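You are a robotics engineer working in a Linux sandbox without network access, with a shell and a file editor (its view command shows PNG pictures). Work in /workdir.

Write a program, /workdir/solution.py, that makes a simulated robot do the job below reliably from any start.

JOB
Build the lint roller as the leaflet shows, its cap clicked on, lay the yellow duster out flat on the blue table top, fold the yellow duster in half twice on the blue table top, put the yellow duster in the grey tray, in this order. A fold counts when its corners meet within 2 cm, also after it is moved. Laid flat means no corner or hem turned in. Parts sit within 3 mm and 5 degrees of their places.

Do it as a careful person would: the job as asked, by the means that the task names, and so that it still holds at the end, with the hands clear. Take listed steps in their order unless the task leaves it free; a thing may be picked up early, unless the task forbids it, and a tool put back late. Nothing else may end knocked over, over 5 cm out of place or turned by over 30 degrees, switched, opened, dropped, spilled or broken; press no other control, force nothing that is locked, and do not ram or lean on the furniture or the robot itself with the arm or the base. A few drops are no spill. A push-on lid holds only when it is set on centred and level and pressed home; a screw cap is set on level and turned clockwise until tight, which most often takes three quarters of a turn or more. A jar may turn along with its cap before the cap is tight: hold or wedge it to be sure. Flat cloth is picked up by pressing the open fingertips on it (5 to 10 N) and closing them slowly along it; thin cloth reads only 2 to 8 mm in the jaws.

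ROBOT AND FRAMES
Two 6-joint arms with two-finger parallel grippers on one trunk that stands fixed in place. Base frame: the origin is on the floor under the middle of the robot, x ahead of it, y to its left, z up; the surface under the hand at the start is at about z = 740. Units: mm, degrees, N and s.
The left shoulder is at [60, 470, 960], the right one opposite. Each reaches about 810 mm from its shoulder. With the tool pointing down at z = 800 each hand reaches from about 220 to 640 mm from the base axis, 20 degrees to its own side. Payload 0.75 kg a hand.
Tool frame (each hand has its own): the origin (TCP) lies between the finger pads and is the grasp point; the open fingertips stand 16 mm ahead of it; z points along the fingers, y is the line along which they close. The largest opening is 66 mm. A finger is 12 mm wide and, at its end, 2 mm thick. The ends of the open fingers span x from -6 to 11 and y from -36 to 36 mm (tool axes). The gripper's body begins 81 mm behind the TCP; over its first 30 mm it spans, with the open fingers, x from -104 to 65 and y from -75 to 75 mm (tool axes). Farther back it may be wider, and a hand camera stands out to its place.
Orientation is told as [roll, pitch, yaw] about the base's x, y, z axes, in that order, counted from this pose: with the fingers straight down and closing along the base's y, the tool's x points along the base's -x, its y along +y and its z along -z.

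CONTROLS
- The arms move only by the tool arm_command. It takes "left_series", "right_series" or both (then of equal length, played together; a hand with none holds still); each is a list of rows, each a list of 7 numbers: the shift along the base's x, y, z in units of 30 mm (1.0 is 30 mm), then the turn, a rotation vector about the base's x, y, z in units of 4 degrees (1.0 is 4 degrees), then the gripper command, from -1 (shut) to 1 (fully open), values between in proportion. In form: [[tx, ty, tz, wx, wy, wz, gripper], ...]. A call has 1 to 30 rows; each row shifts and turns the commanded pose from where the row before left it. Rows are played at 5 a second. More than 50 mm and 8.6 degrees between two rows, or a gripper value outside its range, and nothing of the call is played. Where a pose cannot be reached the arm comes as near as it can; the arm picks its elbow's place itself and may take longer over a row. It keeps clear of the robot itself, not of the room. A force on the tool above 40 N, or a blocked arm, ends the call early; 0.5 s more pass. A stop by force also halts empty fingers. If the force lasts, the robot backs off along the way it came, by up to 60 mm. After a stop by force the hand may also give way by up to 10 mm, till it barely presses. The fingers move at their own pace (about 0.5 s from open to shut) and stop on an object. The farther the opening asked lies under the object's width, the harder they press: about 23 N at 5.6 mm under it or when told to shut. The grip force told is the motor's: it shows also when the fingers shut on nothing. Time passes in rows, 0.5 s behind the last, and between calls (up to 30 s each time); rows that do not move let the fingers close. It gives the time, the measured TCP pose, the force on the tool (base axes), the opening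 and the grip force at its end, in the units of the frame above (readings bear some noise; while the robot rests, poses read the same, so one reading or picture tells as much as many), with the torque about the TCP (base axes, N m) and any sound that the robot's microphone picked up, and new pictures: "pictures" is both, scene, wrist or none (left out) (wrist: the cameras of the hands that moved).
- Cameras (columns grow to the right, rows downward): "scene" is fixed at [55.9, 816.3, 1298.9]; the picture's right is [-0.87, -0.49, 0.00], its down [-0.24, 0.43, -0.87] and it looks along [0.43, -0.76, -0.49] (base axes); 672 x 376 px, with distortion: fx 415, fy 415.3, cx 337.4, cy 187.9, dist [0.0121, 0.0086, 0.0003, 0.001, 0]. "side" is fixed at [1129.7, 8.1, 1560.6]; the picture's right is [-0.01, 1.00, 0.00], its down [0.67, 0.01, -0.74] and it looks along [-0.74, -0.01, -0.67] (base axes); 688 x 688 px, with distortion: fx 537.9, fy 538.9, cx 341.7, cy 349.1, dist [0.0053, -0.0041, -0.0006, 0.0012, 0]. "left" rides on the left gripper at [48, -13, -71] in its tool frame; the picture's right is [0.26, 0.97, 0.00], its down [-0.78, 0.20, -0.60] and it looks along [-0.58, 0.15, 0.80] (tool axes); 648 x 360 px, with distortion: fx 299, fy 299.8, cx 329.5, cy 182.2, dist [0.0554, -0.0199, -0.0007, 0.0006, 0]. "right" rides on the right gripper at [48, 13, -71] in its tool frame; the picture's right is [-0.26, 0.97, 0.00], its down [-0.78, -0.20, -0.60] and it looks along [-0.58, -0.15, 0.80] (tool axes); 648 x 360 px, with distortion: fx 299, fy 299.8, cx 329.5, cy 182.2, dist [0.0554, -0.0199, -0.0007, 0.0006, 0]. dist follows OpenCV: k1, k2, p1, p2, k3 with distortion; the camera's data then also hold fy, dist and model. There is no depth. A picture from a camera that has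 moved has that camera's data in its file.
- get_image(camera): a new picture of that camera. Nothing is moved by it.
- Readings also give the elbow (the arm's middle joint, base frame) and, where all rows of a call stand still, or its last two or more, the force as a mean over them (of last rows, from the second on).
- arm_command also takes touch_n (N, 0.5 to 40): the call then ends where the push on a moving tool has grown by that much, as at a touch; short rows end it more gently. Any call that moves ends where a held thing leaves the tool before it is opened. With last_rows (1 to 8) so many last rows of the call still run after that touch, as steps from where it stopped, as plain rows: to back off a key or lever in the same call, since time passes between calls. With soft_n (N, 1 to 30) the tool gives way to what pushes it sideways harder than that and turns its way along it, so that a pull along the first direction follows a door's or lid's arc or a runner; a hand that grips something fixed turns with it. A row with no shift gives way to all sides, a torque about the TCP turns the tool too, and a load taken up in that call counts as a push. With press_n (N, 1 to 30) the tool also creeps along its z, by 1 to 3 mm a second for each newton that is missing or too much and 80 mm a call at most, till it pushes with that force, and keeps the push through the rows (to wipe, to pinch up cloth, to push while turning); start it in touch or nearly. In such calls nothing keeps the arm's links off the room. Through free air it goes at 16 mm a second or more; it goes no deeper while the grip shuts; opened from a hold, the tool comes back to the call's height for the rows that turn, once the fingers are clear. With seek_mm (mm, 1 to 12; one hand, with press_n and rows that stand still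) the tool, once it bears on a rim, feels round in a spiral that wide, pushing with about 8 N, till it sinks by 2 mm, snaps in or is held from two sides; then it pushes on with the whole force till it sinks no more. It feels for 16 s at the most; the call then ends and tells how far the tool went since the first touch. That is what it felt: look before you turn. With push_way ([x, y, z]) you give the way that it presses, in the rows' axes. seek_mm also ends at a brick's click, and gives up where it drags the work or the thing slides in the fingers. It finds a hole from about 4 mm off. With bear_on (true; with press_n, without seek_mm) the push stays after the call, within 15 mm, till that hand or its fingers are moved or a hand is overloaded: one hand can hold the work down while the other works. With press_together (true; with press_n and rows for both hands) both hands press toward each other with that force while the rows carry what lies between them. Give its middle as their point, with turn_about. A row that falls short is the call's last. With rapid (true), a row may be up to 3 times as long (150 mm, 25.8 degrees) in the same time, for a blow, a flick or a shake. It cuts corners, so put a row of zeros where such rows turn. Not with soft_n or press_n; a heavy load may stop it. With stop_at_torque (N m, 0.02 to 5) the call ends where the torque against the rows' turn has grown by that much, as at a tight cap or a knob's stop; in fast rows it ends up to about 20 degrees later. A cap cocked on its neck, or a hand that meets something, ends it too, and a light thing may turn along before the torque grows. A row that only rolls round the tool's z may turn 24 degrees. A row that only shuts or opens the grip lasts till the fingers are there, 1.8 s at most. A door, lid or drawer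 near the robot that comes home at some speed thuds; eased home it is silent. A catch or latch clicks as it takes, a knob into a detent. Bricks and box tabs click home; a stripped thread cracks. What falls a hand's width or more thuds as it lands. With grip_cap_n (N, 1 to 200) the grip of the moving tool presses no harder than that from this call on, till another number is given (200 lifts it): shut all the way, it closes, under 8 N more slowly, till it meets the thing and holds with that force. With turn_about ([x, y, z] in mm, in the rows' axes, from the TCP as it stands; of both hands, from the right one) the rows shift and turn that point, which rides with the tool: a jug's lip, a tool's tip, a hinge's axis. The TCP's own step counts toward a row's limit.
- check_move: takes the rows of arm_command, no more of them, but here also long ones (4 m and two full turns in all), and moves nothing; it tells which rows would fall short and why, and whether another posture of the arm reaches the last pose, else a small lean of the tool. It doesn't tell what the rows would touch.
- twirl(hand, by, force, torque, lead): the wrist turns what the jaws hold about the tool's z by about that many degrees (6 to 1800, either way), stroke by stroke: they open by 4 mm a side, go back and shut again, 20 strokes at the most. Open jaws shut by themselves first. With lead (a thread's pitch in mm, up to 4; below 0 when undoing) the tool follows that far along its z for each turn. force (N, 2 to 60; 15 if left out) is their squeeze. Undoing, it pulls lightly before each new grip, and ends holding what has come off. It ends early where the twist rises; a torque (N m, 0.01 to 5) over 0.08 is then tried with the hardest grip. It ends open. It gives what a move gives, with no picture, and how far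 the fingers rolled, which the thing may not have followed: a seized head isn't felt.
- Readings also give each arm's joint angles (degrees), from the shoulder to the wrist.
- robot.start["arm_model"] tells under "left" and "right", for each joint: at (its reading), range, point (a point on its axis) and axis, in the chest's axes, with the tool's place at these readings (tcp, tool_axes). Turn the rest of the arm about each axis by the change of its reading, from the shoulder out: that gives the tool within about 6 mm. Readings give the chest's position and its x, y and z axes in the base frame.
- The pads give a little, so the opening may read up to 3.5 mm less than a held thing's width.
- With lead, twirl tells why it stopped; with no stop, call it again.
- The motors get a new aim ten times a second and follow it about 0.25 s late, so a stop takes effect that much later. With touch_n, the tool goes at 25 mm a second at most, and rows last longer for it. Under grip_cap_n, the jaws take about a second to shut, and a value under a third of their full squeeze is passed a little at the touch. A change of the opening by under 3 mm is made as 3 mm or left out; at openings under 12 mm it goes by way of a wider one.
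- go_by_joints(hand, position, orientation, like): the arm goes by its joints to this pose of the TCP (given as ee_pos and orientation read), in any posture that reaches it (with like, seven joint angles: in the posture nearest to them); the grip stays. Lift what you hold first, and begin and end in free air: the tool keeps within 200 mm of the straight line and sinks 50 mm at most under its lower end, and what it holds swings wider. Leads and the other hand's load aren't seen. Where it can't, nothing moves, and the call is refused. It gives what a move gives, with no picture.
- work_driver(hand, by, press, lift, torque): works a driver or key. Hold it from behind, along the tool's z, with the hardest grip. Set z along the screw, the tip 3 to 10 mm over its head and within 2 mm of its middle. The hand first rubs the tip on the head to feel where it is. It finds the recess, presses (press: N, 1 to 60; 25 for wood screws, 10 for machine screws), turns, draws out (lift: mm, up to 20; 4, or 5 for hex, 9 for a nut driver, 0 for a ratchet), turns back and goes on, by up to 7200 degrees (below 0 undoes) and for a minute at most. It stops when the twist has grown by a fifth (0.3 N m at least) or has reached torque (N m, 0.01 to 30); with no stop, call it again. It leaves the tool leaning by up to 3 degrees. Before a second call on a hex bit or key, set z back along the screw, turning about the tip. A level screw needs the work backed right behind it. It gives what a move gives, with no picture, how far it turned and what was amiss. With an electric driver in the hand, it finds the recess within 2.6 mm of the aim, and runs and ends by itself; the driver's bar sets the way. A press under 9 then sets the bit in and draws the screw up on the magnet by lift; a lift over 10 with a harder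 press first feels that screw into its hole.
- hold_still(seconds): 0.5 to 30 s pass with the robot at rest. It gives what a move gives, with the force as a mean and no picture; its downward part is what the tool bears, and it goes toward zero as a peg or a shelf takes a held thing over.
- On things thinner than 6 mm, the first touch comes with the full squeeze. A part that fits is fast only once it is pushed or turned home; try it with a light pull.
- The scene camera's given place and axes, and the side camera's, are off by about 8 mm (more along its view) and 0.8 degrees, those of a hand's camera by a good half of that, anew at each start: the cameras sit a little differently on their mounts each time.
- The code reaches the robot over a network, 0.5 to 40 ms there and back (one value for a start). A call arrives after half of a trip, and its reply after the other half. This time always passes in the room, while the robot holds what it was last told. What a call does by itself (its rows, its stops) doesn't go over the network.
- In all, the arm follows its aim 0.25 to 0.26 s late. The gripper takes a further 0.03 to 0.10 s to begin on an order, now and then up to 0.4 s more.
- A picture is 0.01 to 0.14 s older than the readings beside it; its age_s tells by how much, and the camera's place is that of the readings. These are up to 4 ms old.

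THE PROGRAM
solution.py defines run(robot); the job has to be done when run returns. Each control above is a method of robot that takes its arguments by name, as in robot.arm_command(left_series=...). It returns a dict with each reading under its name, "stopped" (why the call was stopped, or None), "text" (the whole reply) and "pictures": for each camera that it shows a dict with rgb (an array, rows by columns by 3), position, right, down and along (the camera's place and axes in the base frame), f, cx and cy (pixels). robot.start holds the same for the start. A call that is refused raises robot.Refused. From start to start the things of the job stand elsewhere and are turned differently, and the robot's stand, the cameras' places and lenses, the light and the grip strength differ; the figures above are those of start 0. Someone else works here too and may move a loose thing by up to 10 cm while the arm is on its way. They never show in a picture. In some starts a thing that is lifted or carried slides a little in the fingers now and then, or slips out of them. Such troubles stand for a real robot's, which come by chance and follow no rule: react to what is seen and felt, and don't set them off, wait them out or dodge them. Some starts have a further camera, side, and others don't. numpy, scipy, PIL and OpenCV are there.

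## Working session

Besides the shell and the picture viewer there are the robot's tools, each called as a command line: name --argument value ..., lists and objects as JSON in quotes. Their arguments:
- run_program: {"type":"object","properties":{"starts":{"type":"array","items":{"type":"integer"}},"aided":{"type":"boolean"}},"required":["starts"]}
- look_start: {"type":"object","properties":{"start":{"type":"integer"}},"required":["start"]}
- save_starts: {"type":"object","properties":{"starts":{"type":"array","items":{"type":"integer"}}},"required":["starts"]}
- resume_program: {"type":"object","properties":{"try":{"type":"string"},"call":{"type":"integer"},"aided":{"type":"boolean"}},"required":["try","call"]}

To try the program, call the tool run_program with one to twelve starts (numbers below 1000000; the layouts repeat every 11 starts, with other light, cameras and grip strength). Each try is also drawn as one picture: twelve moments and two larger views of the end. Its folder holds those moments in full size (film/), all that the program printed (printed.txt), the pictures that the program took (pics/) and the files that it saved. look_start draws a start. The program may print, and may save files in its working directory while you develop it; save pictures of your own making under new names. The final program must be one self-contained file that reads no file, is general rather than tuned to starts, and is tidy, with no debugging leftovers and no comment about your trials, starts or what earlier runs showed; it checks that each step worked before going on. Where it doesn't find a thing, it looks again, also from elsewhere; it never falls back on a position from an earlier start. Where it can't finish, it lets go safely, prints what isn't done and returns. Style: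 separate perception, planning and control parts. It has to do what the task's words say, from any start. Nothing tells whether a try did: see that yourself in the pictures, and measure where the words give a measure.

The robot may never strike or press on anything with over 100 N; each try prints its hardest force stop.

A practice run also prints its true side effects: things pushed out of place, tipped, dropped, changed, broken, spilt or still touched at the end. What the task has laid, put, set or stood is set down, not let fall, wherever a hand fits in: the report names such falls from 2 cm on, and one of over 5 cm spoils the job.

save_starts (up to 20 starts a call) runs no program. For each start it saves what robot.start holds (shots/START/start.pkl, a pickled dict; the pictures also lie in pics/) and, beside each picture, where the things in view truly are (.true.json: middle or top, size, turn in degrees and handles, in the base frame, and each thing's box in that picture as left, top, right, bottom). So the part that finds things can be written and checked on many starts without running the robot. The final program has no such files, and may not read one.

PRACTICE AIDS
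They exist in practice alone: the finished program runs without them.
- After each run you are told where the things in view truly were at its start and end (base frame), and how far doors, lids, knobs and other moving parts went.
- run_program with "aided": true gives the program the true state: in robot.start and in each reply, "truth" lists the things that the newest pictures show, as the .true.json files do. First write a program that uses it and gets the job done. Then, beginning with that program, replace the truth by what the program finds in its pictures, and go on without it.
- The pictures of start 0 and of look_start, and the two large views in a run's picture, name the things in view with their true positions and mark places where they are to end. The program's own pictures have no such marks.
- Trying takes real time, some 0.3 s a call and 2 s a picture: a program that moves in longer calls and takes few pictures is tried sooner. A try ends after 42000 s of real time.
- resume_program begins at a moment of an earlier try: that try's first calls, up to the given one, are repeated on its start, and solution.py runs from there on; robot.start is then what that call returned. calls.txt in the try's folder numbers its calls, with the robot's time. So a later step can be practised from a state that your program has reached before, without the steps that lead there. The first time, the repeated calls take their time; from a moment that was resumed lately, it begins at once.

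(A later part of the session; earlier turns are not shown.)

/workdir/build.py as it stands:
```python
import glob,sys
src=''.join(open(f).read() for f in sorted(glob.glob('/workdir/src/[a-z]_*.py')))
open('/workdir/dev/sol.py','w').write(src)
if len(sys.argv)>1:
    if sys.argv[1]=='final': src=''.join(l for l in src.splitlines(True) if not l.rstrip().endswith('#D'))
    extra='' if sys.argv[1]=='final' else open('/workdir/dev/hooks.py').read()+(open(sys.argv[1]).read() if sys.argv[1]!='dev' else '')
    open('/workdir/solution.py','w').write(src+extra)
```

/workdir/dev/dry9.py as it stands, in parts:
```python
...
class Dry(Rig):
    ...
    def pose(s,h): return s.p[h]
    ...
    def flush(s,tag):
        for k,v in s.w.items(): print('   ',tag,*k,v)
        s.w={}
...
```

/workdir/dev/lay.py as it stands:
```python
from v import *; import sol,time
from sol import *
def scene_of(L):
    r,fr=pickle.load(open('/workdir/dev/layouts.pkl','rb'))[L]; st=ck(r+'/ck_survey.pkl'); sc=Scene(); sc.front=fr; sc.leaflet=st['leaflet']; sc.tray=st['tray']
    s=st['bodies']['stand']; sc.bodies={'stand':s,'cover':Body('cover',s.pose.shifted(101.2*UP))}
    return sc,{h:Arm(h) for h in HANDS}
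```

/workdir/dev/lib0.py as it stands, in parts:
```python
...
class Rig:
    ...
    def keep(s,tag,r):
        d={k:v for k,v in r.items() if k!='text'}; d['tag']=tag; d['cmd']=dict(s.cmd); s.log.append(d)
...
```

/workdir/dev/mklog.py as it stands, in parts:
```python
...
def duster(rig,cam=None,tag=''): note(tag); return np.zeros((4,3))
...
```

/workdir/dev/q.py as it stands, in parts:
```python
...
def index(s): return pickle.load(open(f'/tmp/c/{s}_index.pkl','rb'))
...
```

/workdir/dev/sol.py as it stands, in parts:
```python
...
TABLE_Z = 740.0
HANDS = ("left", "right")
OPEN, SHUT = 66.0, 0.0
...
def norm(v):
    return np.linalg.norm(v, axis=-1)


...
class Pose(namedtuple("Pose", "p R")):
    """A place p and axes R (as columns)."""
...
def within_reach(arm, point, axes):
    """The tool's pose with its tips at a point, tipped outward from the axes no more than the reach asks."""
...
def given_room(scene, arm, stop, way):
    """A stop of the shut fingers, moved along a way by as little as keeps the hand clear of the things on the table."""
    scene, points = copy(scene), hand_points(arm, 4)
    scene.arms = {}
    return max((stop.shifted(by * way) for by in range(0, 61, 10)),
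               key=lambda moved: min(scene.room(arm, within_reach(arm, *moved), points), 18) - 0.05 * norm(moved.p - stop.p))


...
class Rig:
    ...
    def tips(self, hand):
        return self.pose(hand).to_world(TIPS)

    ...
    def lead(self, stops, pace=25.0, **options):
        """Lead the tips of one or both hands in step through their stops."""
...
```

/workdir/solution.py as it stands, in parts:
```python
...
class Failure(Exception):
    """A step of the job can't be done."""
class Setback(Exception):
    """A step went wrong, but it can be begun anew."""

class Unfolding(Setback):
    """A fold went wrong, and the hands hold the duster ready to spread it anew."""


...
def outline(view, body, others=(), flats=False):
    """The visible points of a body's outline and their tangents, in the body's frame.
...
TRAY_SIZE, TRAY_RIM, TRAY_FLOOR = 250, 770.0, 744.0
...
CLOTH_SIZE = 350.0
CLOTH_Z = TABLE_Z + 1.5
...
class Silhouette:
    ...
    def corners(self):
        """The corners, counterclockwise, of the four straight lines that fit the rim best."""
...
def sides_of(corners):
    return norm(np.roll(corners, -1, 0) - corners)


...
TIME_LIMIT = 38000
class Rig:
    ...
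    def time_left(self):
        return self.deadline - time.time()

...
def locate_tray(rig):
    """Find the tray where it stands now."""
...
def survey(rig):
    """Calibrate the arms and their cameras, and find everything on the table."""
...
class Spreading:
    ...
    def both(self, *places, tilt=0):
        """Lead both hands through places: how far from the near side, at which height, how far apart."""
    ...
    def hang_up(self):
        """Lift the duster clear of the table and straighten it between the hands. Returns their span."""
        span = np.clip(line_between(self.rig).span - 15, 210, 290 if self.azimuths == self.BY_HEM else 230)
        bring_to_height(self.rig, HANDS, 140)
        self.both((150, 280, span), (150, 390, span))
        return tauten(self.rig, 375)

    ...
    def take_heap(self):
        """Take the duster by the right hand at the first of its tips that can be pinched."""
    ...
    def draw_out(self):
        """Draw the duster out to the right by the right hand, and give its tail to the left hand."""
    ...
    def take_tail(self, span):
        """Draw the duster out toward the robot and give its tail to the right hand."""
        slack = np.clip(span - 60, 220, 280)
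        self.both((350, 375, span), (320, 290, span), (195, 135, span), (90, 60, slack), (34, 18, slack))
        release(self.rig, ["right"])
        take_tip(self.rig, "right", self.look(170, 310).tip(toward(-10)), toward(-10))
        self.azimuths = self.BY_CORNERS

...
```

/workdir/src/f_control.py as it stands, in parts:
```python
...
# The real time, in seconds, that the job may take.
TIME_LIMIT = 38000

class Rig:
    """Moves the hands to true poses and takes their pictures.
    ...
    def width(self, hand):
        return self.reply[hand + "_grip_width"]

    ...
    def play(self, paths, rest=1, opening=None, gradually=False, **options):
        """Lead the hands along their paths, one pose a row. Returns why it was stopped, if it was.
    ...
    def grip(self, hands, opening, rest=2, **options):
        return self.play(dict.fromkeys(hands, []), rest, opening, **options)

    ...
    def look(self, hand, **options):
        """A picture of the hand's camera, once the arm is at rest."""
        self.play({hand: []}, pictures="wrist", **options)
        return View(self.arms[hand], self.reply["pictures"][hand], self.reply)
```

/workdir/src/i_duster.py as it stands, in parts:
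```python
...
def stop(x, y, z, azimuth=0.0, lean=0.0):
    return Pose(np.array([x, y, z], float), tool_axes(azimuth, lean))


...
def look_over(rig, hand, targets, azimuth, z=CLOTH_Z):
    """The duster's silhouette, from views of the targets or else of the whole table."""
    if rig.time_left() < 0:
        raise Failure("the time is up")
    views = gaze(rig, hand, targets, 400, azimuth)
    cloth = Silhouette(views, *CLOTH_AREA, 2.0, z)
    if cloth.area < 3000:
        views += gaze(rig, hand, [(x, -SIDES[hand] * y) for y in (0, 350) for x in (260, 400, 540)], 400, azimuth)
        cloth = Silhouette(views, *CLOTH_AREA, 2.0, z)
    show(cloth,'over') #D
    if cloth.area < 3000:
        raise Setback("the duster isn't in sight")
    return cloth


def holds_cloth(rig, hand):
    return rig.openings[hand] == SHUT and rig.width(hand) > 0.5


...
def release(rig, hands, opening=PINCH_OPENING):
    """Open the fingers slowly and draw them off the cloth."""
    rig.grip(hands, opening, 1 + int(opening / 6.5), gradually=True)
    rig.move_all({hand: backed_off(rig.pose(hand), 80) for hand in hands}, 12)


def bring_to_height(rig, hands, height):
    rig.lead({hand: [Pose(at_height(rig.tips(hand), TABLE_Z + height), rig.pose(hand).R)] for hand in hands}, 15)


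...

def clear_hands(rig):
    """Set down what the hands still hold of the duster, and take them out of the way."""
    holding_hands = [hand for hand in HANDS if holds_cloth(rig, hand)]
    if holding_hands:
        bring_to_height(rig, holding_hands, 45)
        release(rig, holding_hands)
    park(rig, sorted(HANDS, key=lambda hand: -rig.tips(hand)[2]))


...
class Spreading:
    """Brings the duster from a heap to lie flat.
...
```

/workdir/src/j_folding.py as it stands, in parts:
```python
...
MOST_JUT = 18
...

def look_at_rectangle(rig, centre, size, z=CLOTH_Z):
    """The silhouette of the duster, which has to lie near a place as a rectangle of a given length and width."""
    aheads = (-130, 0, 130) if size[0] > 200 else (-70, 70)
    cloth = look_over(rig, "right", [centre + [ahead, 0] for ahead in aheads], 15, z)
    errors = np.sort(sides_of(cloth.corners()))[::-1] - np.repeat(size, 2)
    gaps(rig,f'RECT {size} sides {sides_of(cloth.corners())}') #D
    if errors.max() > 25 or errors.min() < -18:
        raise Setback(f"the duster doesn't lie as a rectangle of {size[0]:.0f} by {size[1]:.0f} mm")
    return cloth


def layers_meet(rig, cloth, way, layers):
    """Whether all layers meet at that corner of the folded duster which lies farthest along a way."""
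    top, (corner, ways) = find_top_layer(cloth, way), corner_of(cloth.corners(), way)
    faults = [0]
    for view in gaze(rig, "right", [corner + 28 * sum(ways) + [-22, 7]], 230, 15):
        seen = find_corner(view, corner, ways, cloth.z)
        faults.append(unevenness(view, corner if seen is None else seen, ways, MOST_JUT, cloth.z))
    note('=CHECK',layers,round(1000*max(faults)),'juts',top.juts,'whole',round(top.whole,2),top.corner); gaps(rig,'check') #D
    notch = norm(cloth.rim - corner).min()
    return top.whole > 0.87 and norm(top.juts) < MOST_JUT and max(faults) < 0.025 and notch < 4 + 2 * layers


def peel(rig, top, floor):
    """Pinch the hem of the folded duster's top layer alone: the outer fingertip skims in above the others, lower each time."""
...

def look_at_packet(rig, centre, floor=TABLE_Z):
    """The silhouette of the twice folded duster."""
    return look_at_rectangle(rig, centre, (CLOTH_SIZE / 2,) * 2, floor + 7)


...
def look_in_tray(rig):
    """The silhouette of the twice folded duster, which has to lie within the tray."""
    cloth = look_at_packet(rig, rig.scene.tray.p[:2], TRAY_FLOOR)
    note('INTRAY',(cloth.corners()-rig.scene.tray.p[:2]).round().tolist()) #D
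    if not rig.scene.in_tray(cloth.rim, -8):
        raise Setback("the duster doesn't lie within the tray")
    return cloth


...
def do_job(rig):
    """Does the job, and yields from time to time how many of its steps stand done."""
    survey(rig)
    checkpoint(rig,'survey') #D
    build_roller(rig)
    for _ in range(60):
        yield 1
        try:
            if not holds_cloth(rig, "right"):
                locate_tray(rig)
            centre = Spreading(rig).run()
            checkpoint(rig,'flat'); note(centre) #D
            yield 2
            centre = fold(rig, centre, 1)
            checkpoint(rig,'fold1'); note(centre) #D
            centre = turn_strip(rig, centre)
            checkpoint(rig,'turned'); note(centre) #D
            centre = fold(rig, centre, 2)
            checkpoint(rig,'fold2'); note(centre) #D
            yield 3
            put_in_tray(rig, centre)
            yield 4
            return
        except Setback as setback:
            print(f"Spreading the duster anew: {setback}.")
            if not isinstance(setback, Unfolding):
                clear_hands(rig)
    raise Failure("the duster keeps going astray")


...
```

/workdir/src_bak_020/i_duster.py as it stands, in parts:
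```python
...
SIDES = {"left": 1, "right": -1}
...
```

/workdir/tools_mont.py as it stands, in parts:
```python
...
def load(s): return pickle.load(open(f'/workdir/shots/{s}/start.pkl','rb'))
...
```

```bash
cd /workdir/dev; timeout 60 python3 - <<'E'
import pickle,glob,re,numpy as np
log=pickle.load(open('/workdir/runs/138_start150/log.pkl','rb'))
for d in log[1183:1192]: print(d['n'],d['tag'][:50],d['left_ee_pos'],d['right_ee_pos'],d['left_grip_width'],d['right_grip_width'])
print('front',pickle.load(open('/workdir/runs/138_start150/ck_flat.pkl','rb'))['front'])
for f in sorted(glob.glob('/workdir/runs/13[4-7]_*/out.txt')+glob.glob('/workdir/runs/13[0-2]_*/out.txt')):
    L=open(f).read().splitlines(); sides=None
    for i,l in enumerate(L):
        m=re.search(r'RECT \(175.0, 175.0\) sides \[([^\]]*)\]',l)
        if m and i+2<len(L) and 'GAPS' in L[i+1]:
            s=np.array(m.group(1).split(),float); rel=np.array(eval(L[i+1].split('rel')[1]))
            nxt=' '.join(x[x.index('juts'):][:22] for x in L[i+2:i+4] if 'juts' in x)
            if nxt: print(f.split('/')[-2],'tray' if 'INTRAY' in L[i+2] else 'table',s,'spread',np.ptp(rel,axis=0),'gap',round(np.linalg.norm(rel[:,None]-rel,axis=2).max()),nxt)
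E
cd ..; grep -n -A14 "^def given_room\|^def park\|^def plan_ground\|^def squaring" src/*.py | cut -d- -f3- | cut -c1-150; sed -n 1,40p dev/dry9.py
```

```text
1183 lay_free_hem/grip/play [370.9, 3.4, 1119.1] [377.8, -295.5, 1297.6] 2.9 2.4
1184 lay_free_hem/both/lead/play [368.3, 24.4, 1133.4] [370.6, -320.5, 1145.2] 2.6 2.4
1185 lay_free_hem/both/lead/play [231.7, 31.1, 1110.2] [235.9, -328.0, 1104.7] 0.0 2.2
1186 do_job/clear_hands/bring_to_height/lead/play [231.8, 31.0, 1110.2] [235.7, -328.2, 802.7] 0.0 2.2
1187 do_job/clear_hands/release/grip/play [231.8, 31.0, 1110.2] [235.3, -329.8, 801.8] 0.0 44.2
1188 do_job/clear_hands/release/move_all/play [231.8, 31.0, 1110.2] [235.7, -327.5, 884.7] 0.0 44.2
1189 do_job/clear_hands/park/travel/play [291.8, 476.4, 1088.2] [236.5, -326.7, 885.6] 65.8 44.2
1190 do_job/clear_hands/park/travel/play [291.4, 476.5, 1087.9] [303.0, -433.9, 1079.4] 65.8 66.0
1191 do_job/locate_tray/tour/travel/play [291.3, 476.7, 1087.5] [380.5, -297.2, 1074.5] 65.8 66.0
front 200.0
src/e_planning.py:324:def given_room(scene, arm, stop, way):
    """A stop of the shut fingers, moved along a way by as little as keeps the hand clear of the things on the table."""
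    scene, points = copy(scene), hand_points(arm, 4)
    scene.arms = {}
    return max((stop.shifted(by * way) for by in range(0, 61, 10)),
               key=lambda moved: min(scene.room(arm, within_reach(arm, *moved), points), 18) - 0.05 * norm(moved.p - stop.p))


def plan_lead(arms, starts, stops, pace):
    """Paths on which the hands' tips go in step from stop to stop; a stop is a pose of the tips."""
    fine = {hand: [starts[hand]] for hand in stops}
    lasts = {hand: Pose(starts[hand].to_world(TIPS), starts[hand].R) for hand in stops}
    for goals in zip(*stops.values()):
        goals = dict(zip(stops, goals))
        count = max(len(straight(lasts[hand], goals[hand], 4, 1)) for hand in stops)

src/e_planning.py:354:def plan_ground(scene):
    """The square beside the tray that leaves the most room to the tray, the other things and the table's edge."""
    first = scene.tray.p[1] + (TRAY_SIZE + CLOTH_SIZE) / 2
    square = box_points((0, CLOTH_SIZE), (-CLOTH_SIZE / 2, CLOTH_SIZE / 2), (CLOTH_Z, CLOTH_Z))

    def crowding(ground):
        others = scene.distance(square + [*ground, 0], ["tray"]).min()
        return ((40 - ground.middle + first) ** 2 + 2 * max(35 - others, 0) ** 2 + max(EASY_NEAR - ground.near, 0) ** 2
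                + 4 * max(scene.front + 25 - ground.near, 0) ** 2)

    return min((Ground(near, first + gap) for near in range(206, 281, 2) for gap in range(14, 39, 2)), key=crowding)


class Line(namedtuple("Line", "centre angle span")):
    """A level line between the hands: its middle, its heading from the right hand to the left, and its length."""

src/e_planning.py:567:def squaring(tray, top):
    """The stops on which a hand slides the folded duster until the tray's walls have pushed back the layers that jut out."""
    ways = np.array([max(np.vstack([tray.R.T[:2, :2], -tray.R.T[:2, :2]]), key=way.dot) for way in top.ways])
    goal = tray.p[:2] - np.where(top.juts > 10, TRAY_WALLS - 1, CLOTH_SIZE / 4) @ ways
    return [Pose(at_height(corner + 65 * sum(sides), TRAY_FLOOR + 5), tool_axes(heading(sum(sides)), 0))
            for corner, sides in ((top.corner, top.ways), (goal, ways))]

src/g_survey.py:33:def park(rig, hands=HANDS):
    """Take the hands out of the way; one that the other arm has held up goes on afterward."""
    for hand in 2 * list(hands):
        if norm(rig.pose(hand).p - PARKED[hand].p) > 45 or rig.openings[hand] != OPEN:
            rig.travel(hand, PARKED[hand], opening=OPEN)


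def locate_tray(rig):
    """Find the tray where it stands now."""
    views = []
    for poses in (TRAY_VIEWS, SECOND_TRAY_VIEWS):
        views += tour(rig, "right", poses)
        tray = find_tray(views)
        if tray is not None:
            note('tray',tray.p,round(heading(tray.R[:,0]))) #D
from lay import *
import sys,inspect,traceback
from copy import copy
sol.note=lambda *a:(print('    height',a[2]) if a and isinstance(a[0],Line) else None); sol.duster=lambda *a,**k:np.zeros((4,3)); sol.closeup=sol.gaps=lambda *a:None; sol.checkpoint=lambda *a:None; sol.LAST=[0]
class Dry(Rig):
    def __init__(s,L):
        s.scene,s.arms=scene_of(L); s.p=dict(PARKED); s.openings=dict.fromkeys(HANDS,OPEN); s.held=dict.fromkeys(HANDS); s.w={}
    def pose(s,h): return s.p[h]
    def width(s,h): return max(s.openings[h],3)
    def torque(s,h): return np.zeros(3)
    def force(s,h): return np.zeros(3)
    def look(s,h,**k): return None
    def play(s,paths,rest=1,opening=None,gradually=False,**o):
        tag='/'.join(f.function for f in inspect.stack(0)[1:6][::-1] if f.function not in('<module>','move_all','move','lead','grip','settle','one'))
        for h in paths:
            if opening is not None: s.openings[h]=opening
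        for i in range(max(map(len,paths.values()))):
            for h,p in paths.items():
                if i<len(p): s.p[h]=p[i]
            s.scene.arms={h:s.arms[h].capsules(s.p[h]) for h in HANDS}; bare=copy(s.scene); bare.arms={}
            for h,p in paths.items():
                if i>=len(p): continue
                pts=hand_points(s.arms[h],s.width(h))[::2]; t=tuple(int(x) for x in s.tips(h))
                skip=['tray'] if s.scene.in_tray([s.tips(h)],20) else []
                for k,v,lim in (('room',bare.room(s.arms[h],p[i],pts,skip),8),('arms',s.scene.room(s.arms[h],p[i],pts,skip),-12),('lee',s.arms[h].leeway(p[i]),1.5)):
                    if v<lim: s.w[tag,h,k]=min(s.w.get((tag,h,k),(999,)),(round(v),t,round(lean_of(p[i]))))
    def flush(s,tag):
        for k,v in s.w.items(): print('   ',tag,*k,v)
        s.w={}
from types import SimpleNamespace as NS
Dry.robot=NS(get_image=lambda **k:None); Dry.time_left=lambda s:1e5
sol.see_corner=lambda rig,hand,guess,ways,**o:guess
sol.find_line=lambda *a:None; sol.find_corner=lambda *a:None; sol.unevenness=lambda *a:0.0
sol.see_far_edge=lambda rig,ends:ends
sol.locate_tray=lambda rig:None
Dry.look=lambda s,h,**k:NS(mask=lambda b:None)
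def rect(c,a,b,ang=0):
    p=np.array([c+s*a/2*toward(ang)+t*b/2*toward(ang+90) for s,t in((-1,-1),(1,-1),(1,1),(-1,1))])
    rim=np.vstack([np.linspace(u,v,100) for u,v in zip(p,np.roll(p,-1,0))])
    return NS(corners=lambda:p,rim=rim,sure=np.ones(len(rim),bool),centre=lambda:p.mean(0),z=742,area=a*b)
Traceback (most recent call last):
  File "<stdin>", line 10, in <module>
IndexError: list index out of range
```

```bash
cd /workdir; python3 - <<'E'
import sys; sys.path.insert(0,'/workdir/dev')
f='/workdir/src/i_duster.py'; s=open(f).read()
a='''def clear_hands(rig):
    """Set down what the hands still hold of the duster, and take them out of the way."""
    holding_hands = [hand for hand in HANDS if holds_cloth(rig, hand)]
    if holding_hands:
'''
b='''def bring_over_table(rig):
    """Carry the hanging duster away from the table's near edge, over which it would slide to the floor."""
    hands = [hand for hand in HANDS if rig.openings[hand] == SHUT]
    x, _, z = np.min([rig.tips(hand) for hand in hands], 0)
    ahead = rig.scene.front + min(z - TABLE_Z, 220) - x
    if z > TABLE_Z + 110 and ahead > 0:
        stops = {hand: Pose(rig.tips(hand) + [ahead, 0, 0], rig.pose(hand).R) for hand in hands}
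        rig.lead({hand: [given_room(rig.scene, rig.arms[hand], stops[hand], np.array([0, -SIDES[hand], 0]))]
                  for hand in hands}, 15, rest=4)


def clear_hands(rig):
    """Set down what the hands still hold of the duster, and take them out of the way."""
    holding_hands = [hand for hand in HANDS if holds_cloth(rig, hand)]
    if holding_hands:
        bring_over_table(rig)
'''
assert s.count(a)==1; open(f,'w').write(s.replace(a,b))
E
python3 build.py; cd dev; timeout 100 python3 - <<'E'
import glob,re,numpy as np
for f in sorted(glob.glob('/workdir/runs/1[23][0-9]_*/out.txt')):
    L=open(f).read().splitlines()
    for i,l in enumerate(L):
        m=re.search(r'RECT \(175.0, 175.0\) sides \[([^\]]*)\] (\[\[.*?\]\])',l)
        if m:
            s=np.array(m.group(1).split(),float); rel=np.array(eval(m.group(2)))
            nxt=' '.join(x[x.index('juts'):][:18] for x in L[i+1:i+4] if 'juts' in x)
            tray=any('INTRAY' in x for x in L[i+1:i+3])
            if tray: print(f.split('/')[-2],s,'spread',np.ptp(rel,axis=0),'gap',round(np.linalg.norm(rel[:,None]-rel,axis=2).max()),nxt)
E
timeout 100 python3 - <<'E'
src=open('dry9.py').read(); exec(src[:src.index('def rect')])
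for L in range(11):
    for az in (Spreading.BY_CORNERS,Spreading.BY_HEM):
        for lost in HANDS:
            r=Dry(L); sp=Spreading(r); sp.azimuths=az
            for h in HANDS:
                r.openings[h]=SHUT; r.p[h]=within_reach(r.arms[h],*stop(sp.near-5,sp.middle+SIDES[h]*171,1095,az[h]))
            r.width=lambda h,r=r:(0 if h==lost and r.openings[h]==SHUT else max(r.openings[h],3))
            bring_over_table(r); keep=[h for h in HANDS if h!=lost]; bring_to_height(r,keep,45); t=r.tips(keep[0]); release(r,keep)
            r.flush(f'L{L} {az["left"]} lost {lost}')
    print(L,t.round(),r.scene.front)
E
```

```text
137_start143 [170.  166.7 190.5 178.3] spread [12 15 10] gap 20 juts [16.9 -0. ] w
137_start143 [171.2 171.1 189.7 175.6] spread [12 13  6] gap 18 juts [14.7 -0. ] w
137_start143 [172.4 173.2 190.7 173.4] spread [17  5  9] gap 18 juts [12.8 -0. ] w
137_start143 [172.1 173.2 190.6 173. ] spread [17  5  9] gap 18 
0 [414. 123. 785.] 194.0
1 [460. 171. 785.] 240.0
2 [464. 113. 785.] 244.0
3 [410. 115. 785.] 190.0
4 [418. 171. 785.] 198.0
5 [394. 143. 785.] 174.0
6 [398. 119. 785.] 178.0
7 [416.  19. 785.] 196.0
8 [414.  71. 785.] 194.0
9 [418.  67. 785.] 198.0
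10 [420. 107. 785.] 200.0
```

```bash
cd /workdir; grep -n -B6 -A3 "^class Unfolding" src/*.py; python3 - <<'E'
import glob,re
def sub(f,a,b):
    s=open(f).read(); assert s.count(a)==1,(a,s.count(a)); open(f,'w').write(s.replace(a,b))
J='/workdir/src/j_folding.py'; I='/workdir/src/i_duster.py'
U=[f for f in glob.glob('/workdir/src/*.py') if 'class Unfolding' in open(f).read()][0]
sub(U,'class Unfolding(','class Unseen(Setback):\n    """The duster shows nowhere on the table."""\n\n\nclass Unfolding(')
sub(I,'raise Setback("the duster isn\'t in sight")','raise Unseen("the duster isn\'t in sight")')
sub(J,'''    for _ in range(60):
        yield 1
''','''    searches = 0
    for _ in range(150):
        yield 1
''')
sub(J,'''        except Setback as setback:
            print(f"Spreading''','''        except Setback as setback:
            searches = searches + 1 if isinstance(setback, Unseen) else 0
            if searches > 3:
                raise
            print(f"Spreading''')
sub(J,'''    notch = norm(cloth.rim - corner).min()
    return top.whole > 0.87 and norm(top.juts) < MOST_JUT and max(faults) < 0.025 and notch < 4 + 2 * layers
''','''    notch = norm(cloth.rim - corner).min()
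    # A top layer that has shifted outward hides the others, but widens the outline.
    wide = layers == 4 and sides_of(cloth.corners()).max() > CLOTH_SIZE / 2 + (10 if rig.time_left() > TIME_LIMIT / 3 else 18)
    return top.whole > 0.87 and norm(top.juts) < MOST_JUT and max(faults) < 0.025 and notch < 4 + 2 * layers and not wide
''')
sub(J,'def look_at_rectangle(rig, centre, size, z=CLOTH_Z):','def look_at_rectangle(rig, centre, size, z=CLOTH_Z, short_by=18):')
sub(J,'errors.min() < -18:','errors.min() < -short_by:')
sub(J,'''def look_at_packet(rig, centre, floor=TABLE_Z):
    """The silhouette of the twice folded duster."""
    return look_at_rectangle(rig, centre, (CLOTH_SIZE / 2,) * 2, floor + 7)
''','''def look_at_packet(rig, centre):
    """The silhouette of the twice folded duster."""
    return look_at_rectangle(rig, centre, (CLOTH_SIZE / 2,) * 2, TABLE_Z + 7)
''')
sub(J,'''    """The silhouette of the twice folded duster, which has to lie within the tray."""
    cloth = look_at_packet(rig, rig.scene.tray.p[:2], TRAY_FLOOR)
''','''    """The silhouette of the twice folded duster, which has to lie within the tray; against a wall, its edge curls up."""
    cloth = look_at_rectangle(rig, rig.scene.tray.p[:2], (CLOTH_SIZE / 2,) * 2, TRAY_FLOOR + 7, short_by=23)
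''')
E
python3 build.py final; python3 dev/names.py; grep -n "look_at_packet" solution.py; cd dev; timeout 150 python3 dry9.py 0 2>&1 | tail; sed -n 41,80p dry9.py | cut -c1-200
```

```text
src/a_geometry.py-30-
src/a_geometry.py-31-
src/a_geometry.py-32-class Setback(Exception):
src/a_geometry.py-33-    """A step went wrong, but it can be begun anew."""
src/a_geometry.py-34-
src/a_geometry.py-35-
src/a_geometry.py:36:class Unfolding(Setback):
src/a_geometry.py-37-    """A fold went wrong, and the hands hold the duster ready to spread it anew."""
src/a_geometry.py-38-
src/a_geometry.py-39-
2643:def look_at_packet(rig, centre):
2650:    cloth = look_at_packet(rig, centre)
2660:        corners = look_at_packet(rig, centre).corners()
L 0
    True
    height {'right': np.float64(13.798168193791582), 'left': np.float64(8.25626817417377)}
    turned [400 -65] -1.3062879025888208
    height {'right': np.float64(19.429931189225613), 'left': np.float64(24.991116237926878)}
    packet [350.5 -72.6] 0
def ftl(cloth,way):
    p,w=corner_of(cloth.corners(),way); return TopLayer(p,np.array(w),np.array([11.,3]),1)
sol.find_top_layer=ftl
R=[None]
def lo(rig,hand,targets,az,z=0):
    gaze(rig,hand,targets,400,az)
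    return R[0].pop(0) if len(R[0])>1 else R[0][0]
sol.look_over=lo
def one(L,dy=0):
    d=Dry(L); sp=Spreading(d); sc=d.scene
    print('L',L,flush=True)
    def step(tag,f):
        try: r=f()
        except Setback as e: print('   ',tag,'SETBACK',e,[x.name for x in traceback.extract_tb(sys.exc_info()[2])][2:]); r=None; d.p=dict(PARKED)
        d.flush(tag); return r
    c=np.array([sp.ground.near+178,sp.middle+dy]); bad=rect(c,352,352); keep=norm(bad.rim-bad.corners()[1])>25; bad.rim=bad.rim[keep]; bad.sure=bad.sure[keep]
    R[0]=[bad,rect(c,352,352)]; r=step('smooth',sp.smooth); print('   ',sp.is_flat(r))
    R[0]=[rect(c,350,350)]
    c=step('fold1',lambda:fold(d,c,1)); c=np.array([385,sp.middle+dy-5]); R[0]=[rect(c,175,350)]
    c=step('turn',lambda:turn_strip(d,c)); print('    turned',c,sol.LAST[0])
    if c is None: return
    ang=ANG[0]; R[0]=[rect(c,350,175,ang)]
    c2=step('fold2',lambda:fold(d,c,2)); print('    packet',c2,ang)
    c2=np.array([395,c[1]]) if c2 is None else c2
    ready=sc.tray.p[:2]+275*sc.tray.R[:2,1]; R[0]=[rect(c2,175,175,ang),rect(ready,175,175),rect(sc.tray.p[:2],175,175)]
    step('tray',lambda:put_in_tray(d,c2))
ANG=[0]; cf=sol.can_fold_strip
def cfs(scene,arms,centre,way): 
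    r=cf(scene,arms,centre,way)
    if r: ANG[0]=round(heading(way))
    return r
sol.can_fold_strip=cfs
Dry.width=lambda s,h:max(s.openings[h],5)
for L in map(int,sys.argv[1:]): one(L)
```

View /workdir/runs/138_start157/film.png

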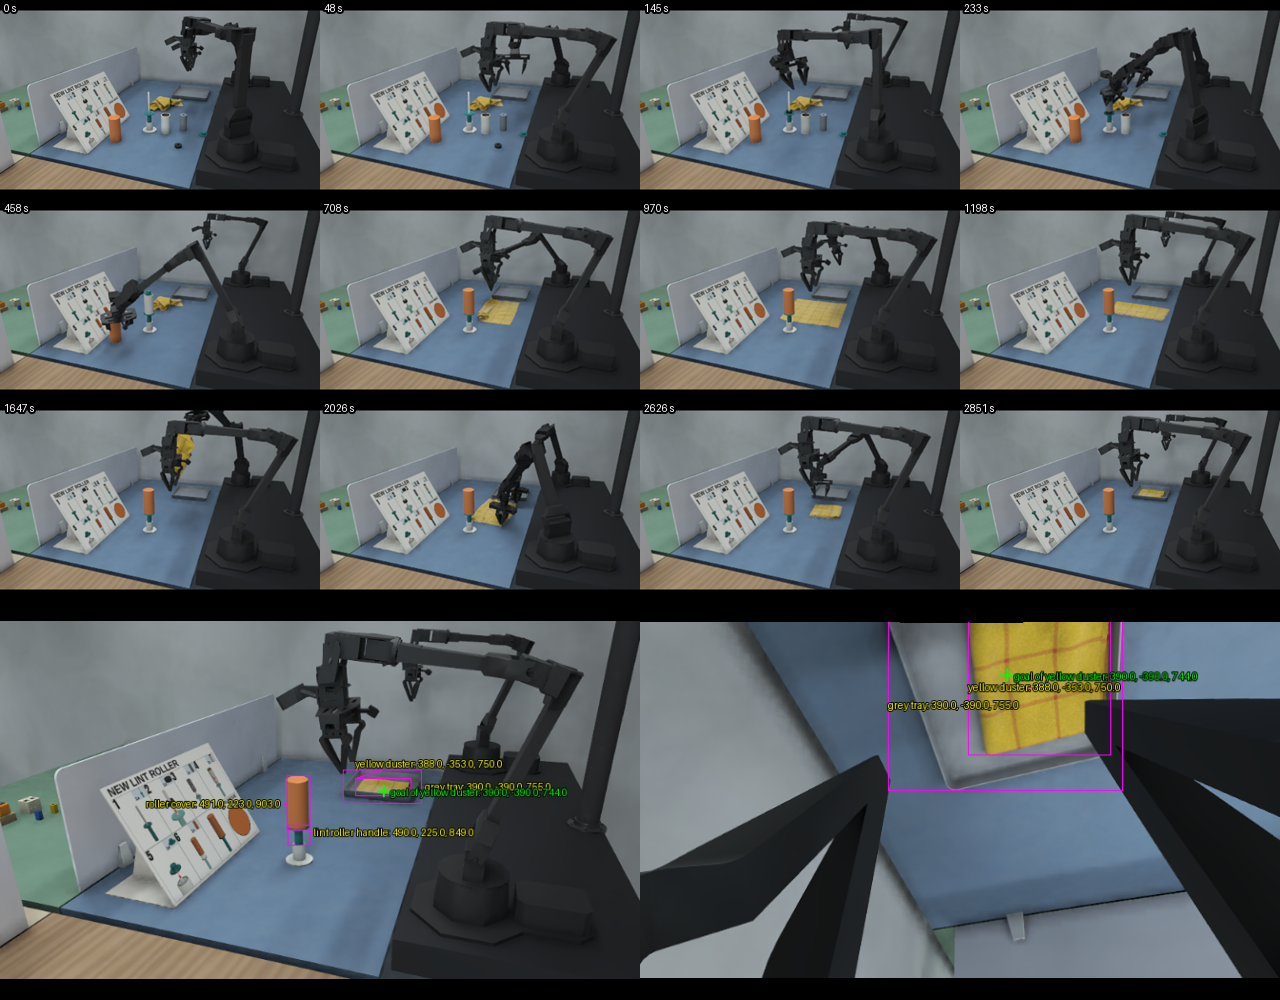

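```bash
cd /workdir; sed -i 's/^TIME_LIMIT = 38000/TIME_LIMIT = 40000/' src/f_control.py; python3 build.py final; cp solution.py final_40000.py; cat >> solution.py <<'E'


def run(robot):
    t0=time.time(); rig=Rig(robot); play=rig.play
    def capped(*a,**k):
        if time.time()-t0>330: raise Failure('cap')
        return play(*a,**k)
    rig.play=capped
    try:
        survey(rig); locate_tray(rig); s=Spreading(rig); s.take_heap(); s.draw_out(); s.take_tail(s.hang_up()); span=s.hang_up()
        s.both((-5,355,span)); rig.grip(['left'],20,4); rig.grip(['left'],SHUT,4)
        print('lost',rig.tips('left'),rig.tips('right'),rig.width('left'),rig.width('right'),'front',rig.scene.front)
    except (Setback,Failure) as e: print(e)
    try: clear_hands(rig); s.look(70,210)
    except (Setback,Failure) as e: print(e)
    print(time.time()-t0)
E
```

```text
(no output)
```

run_program --starts '[150]' --aided true

```text
start 150: the program ran to its end; ended at 124 s after 68 calls; force stops 0; side effects: lr duster is still touched; picture: runs/139_start150/film.png
truly, at the start (base frame, mm): roller drum middle [394.0, 209.0, 784.0], turned 146.0 degrees; bearing ring middle [357.0, 27.0, 746.0], turned -159.0 degrees; fresh lint roll middle [316.0, 329.0, 790.0], turned -138.0 degrees; roller cover middle [491.0, 236.0, 802.0], turned -123.0 degrees; roller end cap middle [293.0, 104.0, 749.0], turned -70.0 degrees; yellow duster middle [516.0, -216.0, 761.0], its own corners [[553.0, -104.0, 762.0], [509.0, -210.0, 741.0], [432.0, -316.0, 741.0], [584.0, -200.0, 750.0]], 18% lying open; blue table top top [560.0, -145.0, 740.0], turned -90.0 degrees; tray top [390.0, -490.0, 744.0], turned -90.0 degrees; lint roller handle middle [490.0, 125.0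, 849.0], turned -90.0 degrees
truly, at the end (base frame, mm): roller drum middle [394.0, 209.0, 784.0], turned 146.0 degrees; bearing ring middle [357.0, 27.0, 746.0], turned -159.0 degrees; fresh lint roll middle [316.0, 329.0, 790.0], turned -138.0 degrees; roller cover middle [491.0, 236.0, 802.0], turned -123.0 degrees; roller end cap middle [293.0, 104.0, 749.0], turned -70.0 degrees; yellow duster middle [349.0, -214.0, 771.0], its own corners [[412.0, -13.0, 757.0], [310.0, -90.0, 741.0], [306.0, -382.0, 828.0], [352.0, -255.0, 741.0]], 27% lying open; blue table top top [560.0, -145.0, 740.0], turned -90.0 degrees; tray top [390.0, -490.0, 744.0], turned -90.0 degrees; lint roller handle middle [490.0, 125.0, 849.0], turned -90.0 degrees; grey tray middle [390.0, -490.0, 755.0], turned -90.0 degrees; leaflet middle [684.0, 126.0, 873.0], turned -88.0 degrees
cap
cap
331.03919529914856
```

```bash
cd /workdir; cp final_40000.py solution.py; python3 dev/names.py; python3 -m pyflakes solution.py 2>&1 | head -5; grep -nE "#D|truth|note\(|pickle|open\(|imwrite|LAST|trial|\bstart [0-9]" solution.py; grep -n "print(" solution.py; head -28 solution.py; python3 - <<'E'
import importlib.util,pickle,glob,types
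s=importlib.util.spec_from_file_location('s','/workdir/solution.py'); m=importlib.util.module_from_spec(s); s.loader.exec_module(m)
st=pickle.load(open(glob.glob('/workdir/shots/*/start.pkl')[0],'rb'))
m.survey=m.build_roller=m.locate_tray=lambda r:None; m.park=lambda *a:None
class S:
    def __init__(s,r): pass
    def run(s): raise m.Unseen("the duster isn't in sight")
m.Spreading=S
m.run(types.SimpleNamespace(start=st,Refused=type('R',(Exception,),{}))); print(m.TIME_LIMIT,m.TIME_FOR_DUSTER)
E
wc -l solution.py
```

```text
python3.13: No module named pyflakes
1674:            print(f"The {arm.hand} camera keeps its nominal place: the fingers don't show well.")
1974:            print(f"Trying again: {setback}.")
2743:            print(f"Spreading the duster anew: {setback}.")
2755:        print(f"Giving up: {reason}. Not done: {'; '.join(STEPS[done:])}.")
"""Build a lint roller, then spread a duster, fold it twice and put it in a tray.

The program has five parts: geometry, perception, planning, control and the job.
Lengths are in mm and angles in degrees, in the robot's base frame unless told otherwise.
"""
import time
from collections import namedtuple
from copy import copy
from itertools import product

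import cv2
import numpy as np
from scipy.optimize import least_squares
from scipy.spatial.transform import Rotation

# ======================================================================================
# Geometry
# ======================================================================================

TABLE_Z = 740.0
HANDS = ("left", "right")
OPEN, SHUT = 66.0, 0.0
UP = np.array([0.0, 0.0, 1.0])
TOOL_DOWN = np.diag([-1.0, 1.0, -1.0])
TIPS = np.array([3.9, 0.0, 15.4])


class Failure(Exception):
Spreading the duster anew: the duster isn't in sight.
Spreading the duster anew: the duster isn't in sight.
Spreading the duster anew: the duster isn't in sight.
Giving up: the duster isn't in sight. Not done: lay the duster out flat; fold the duster twice; put the duster in the tray.
40000 4500
2758 solution.py
```

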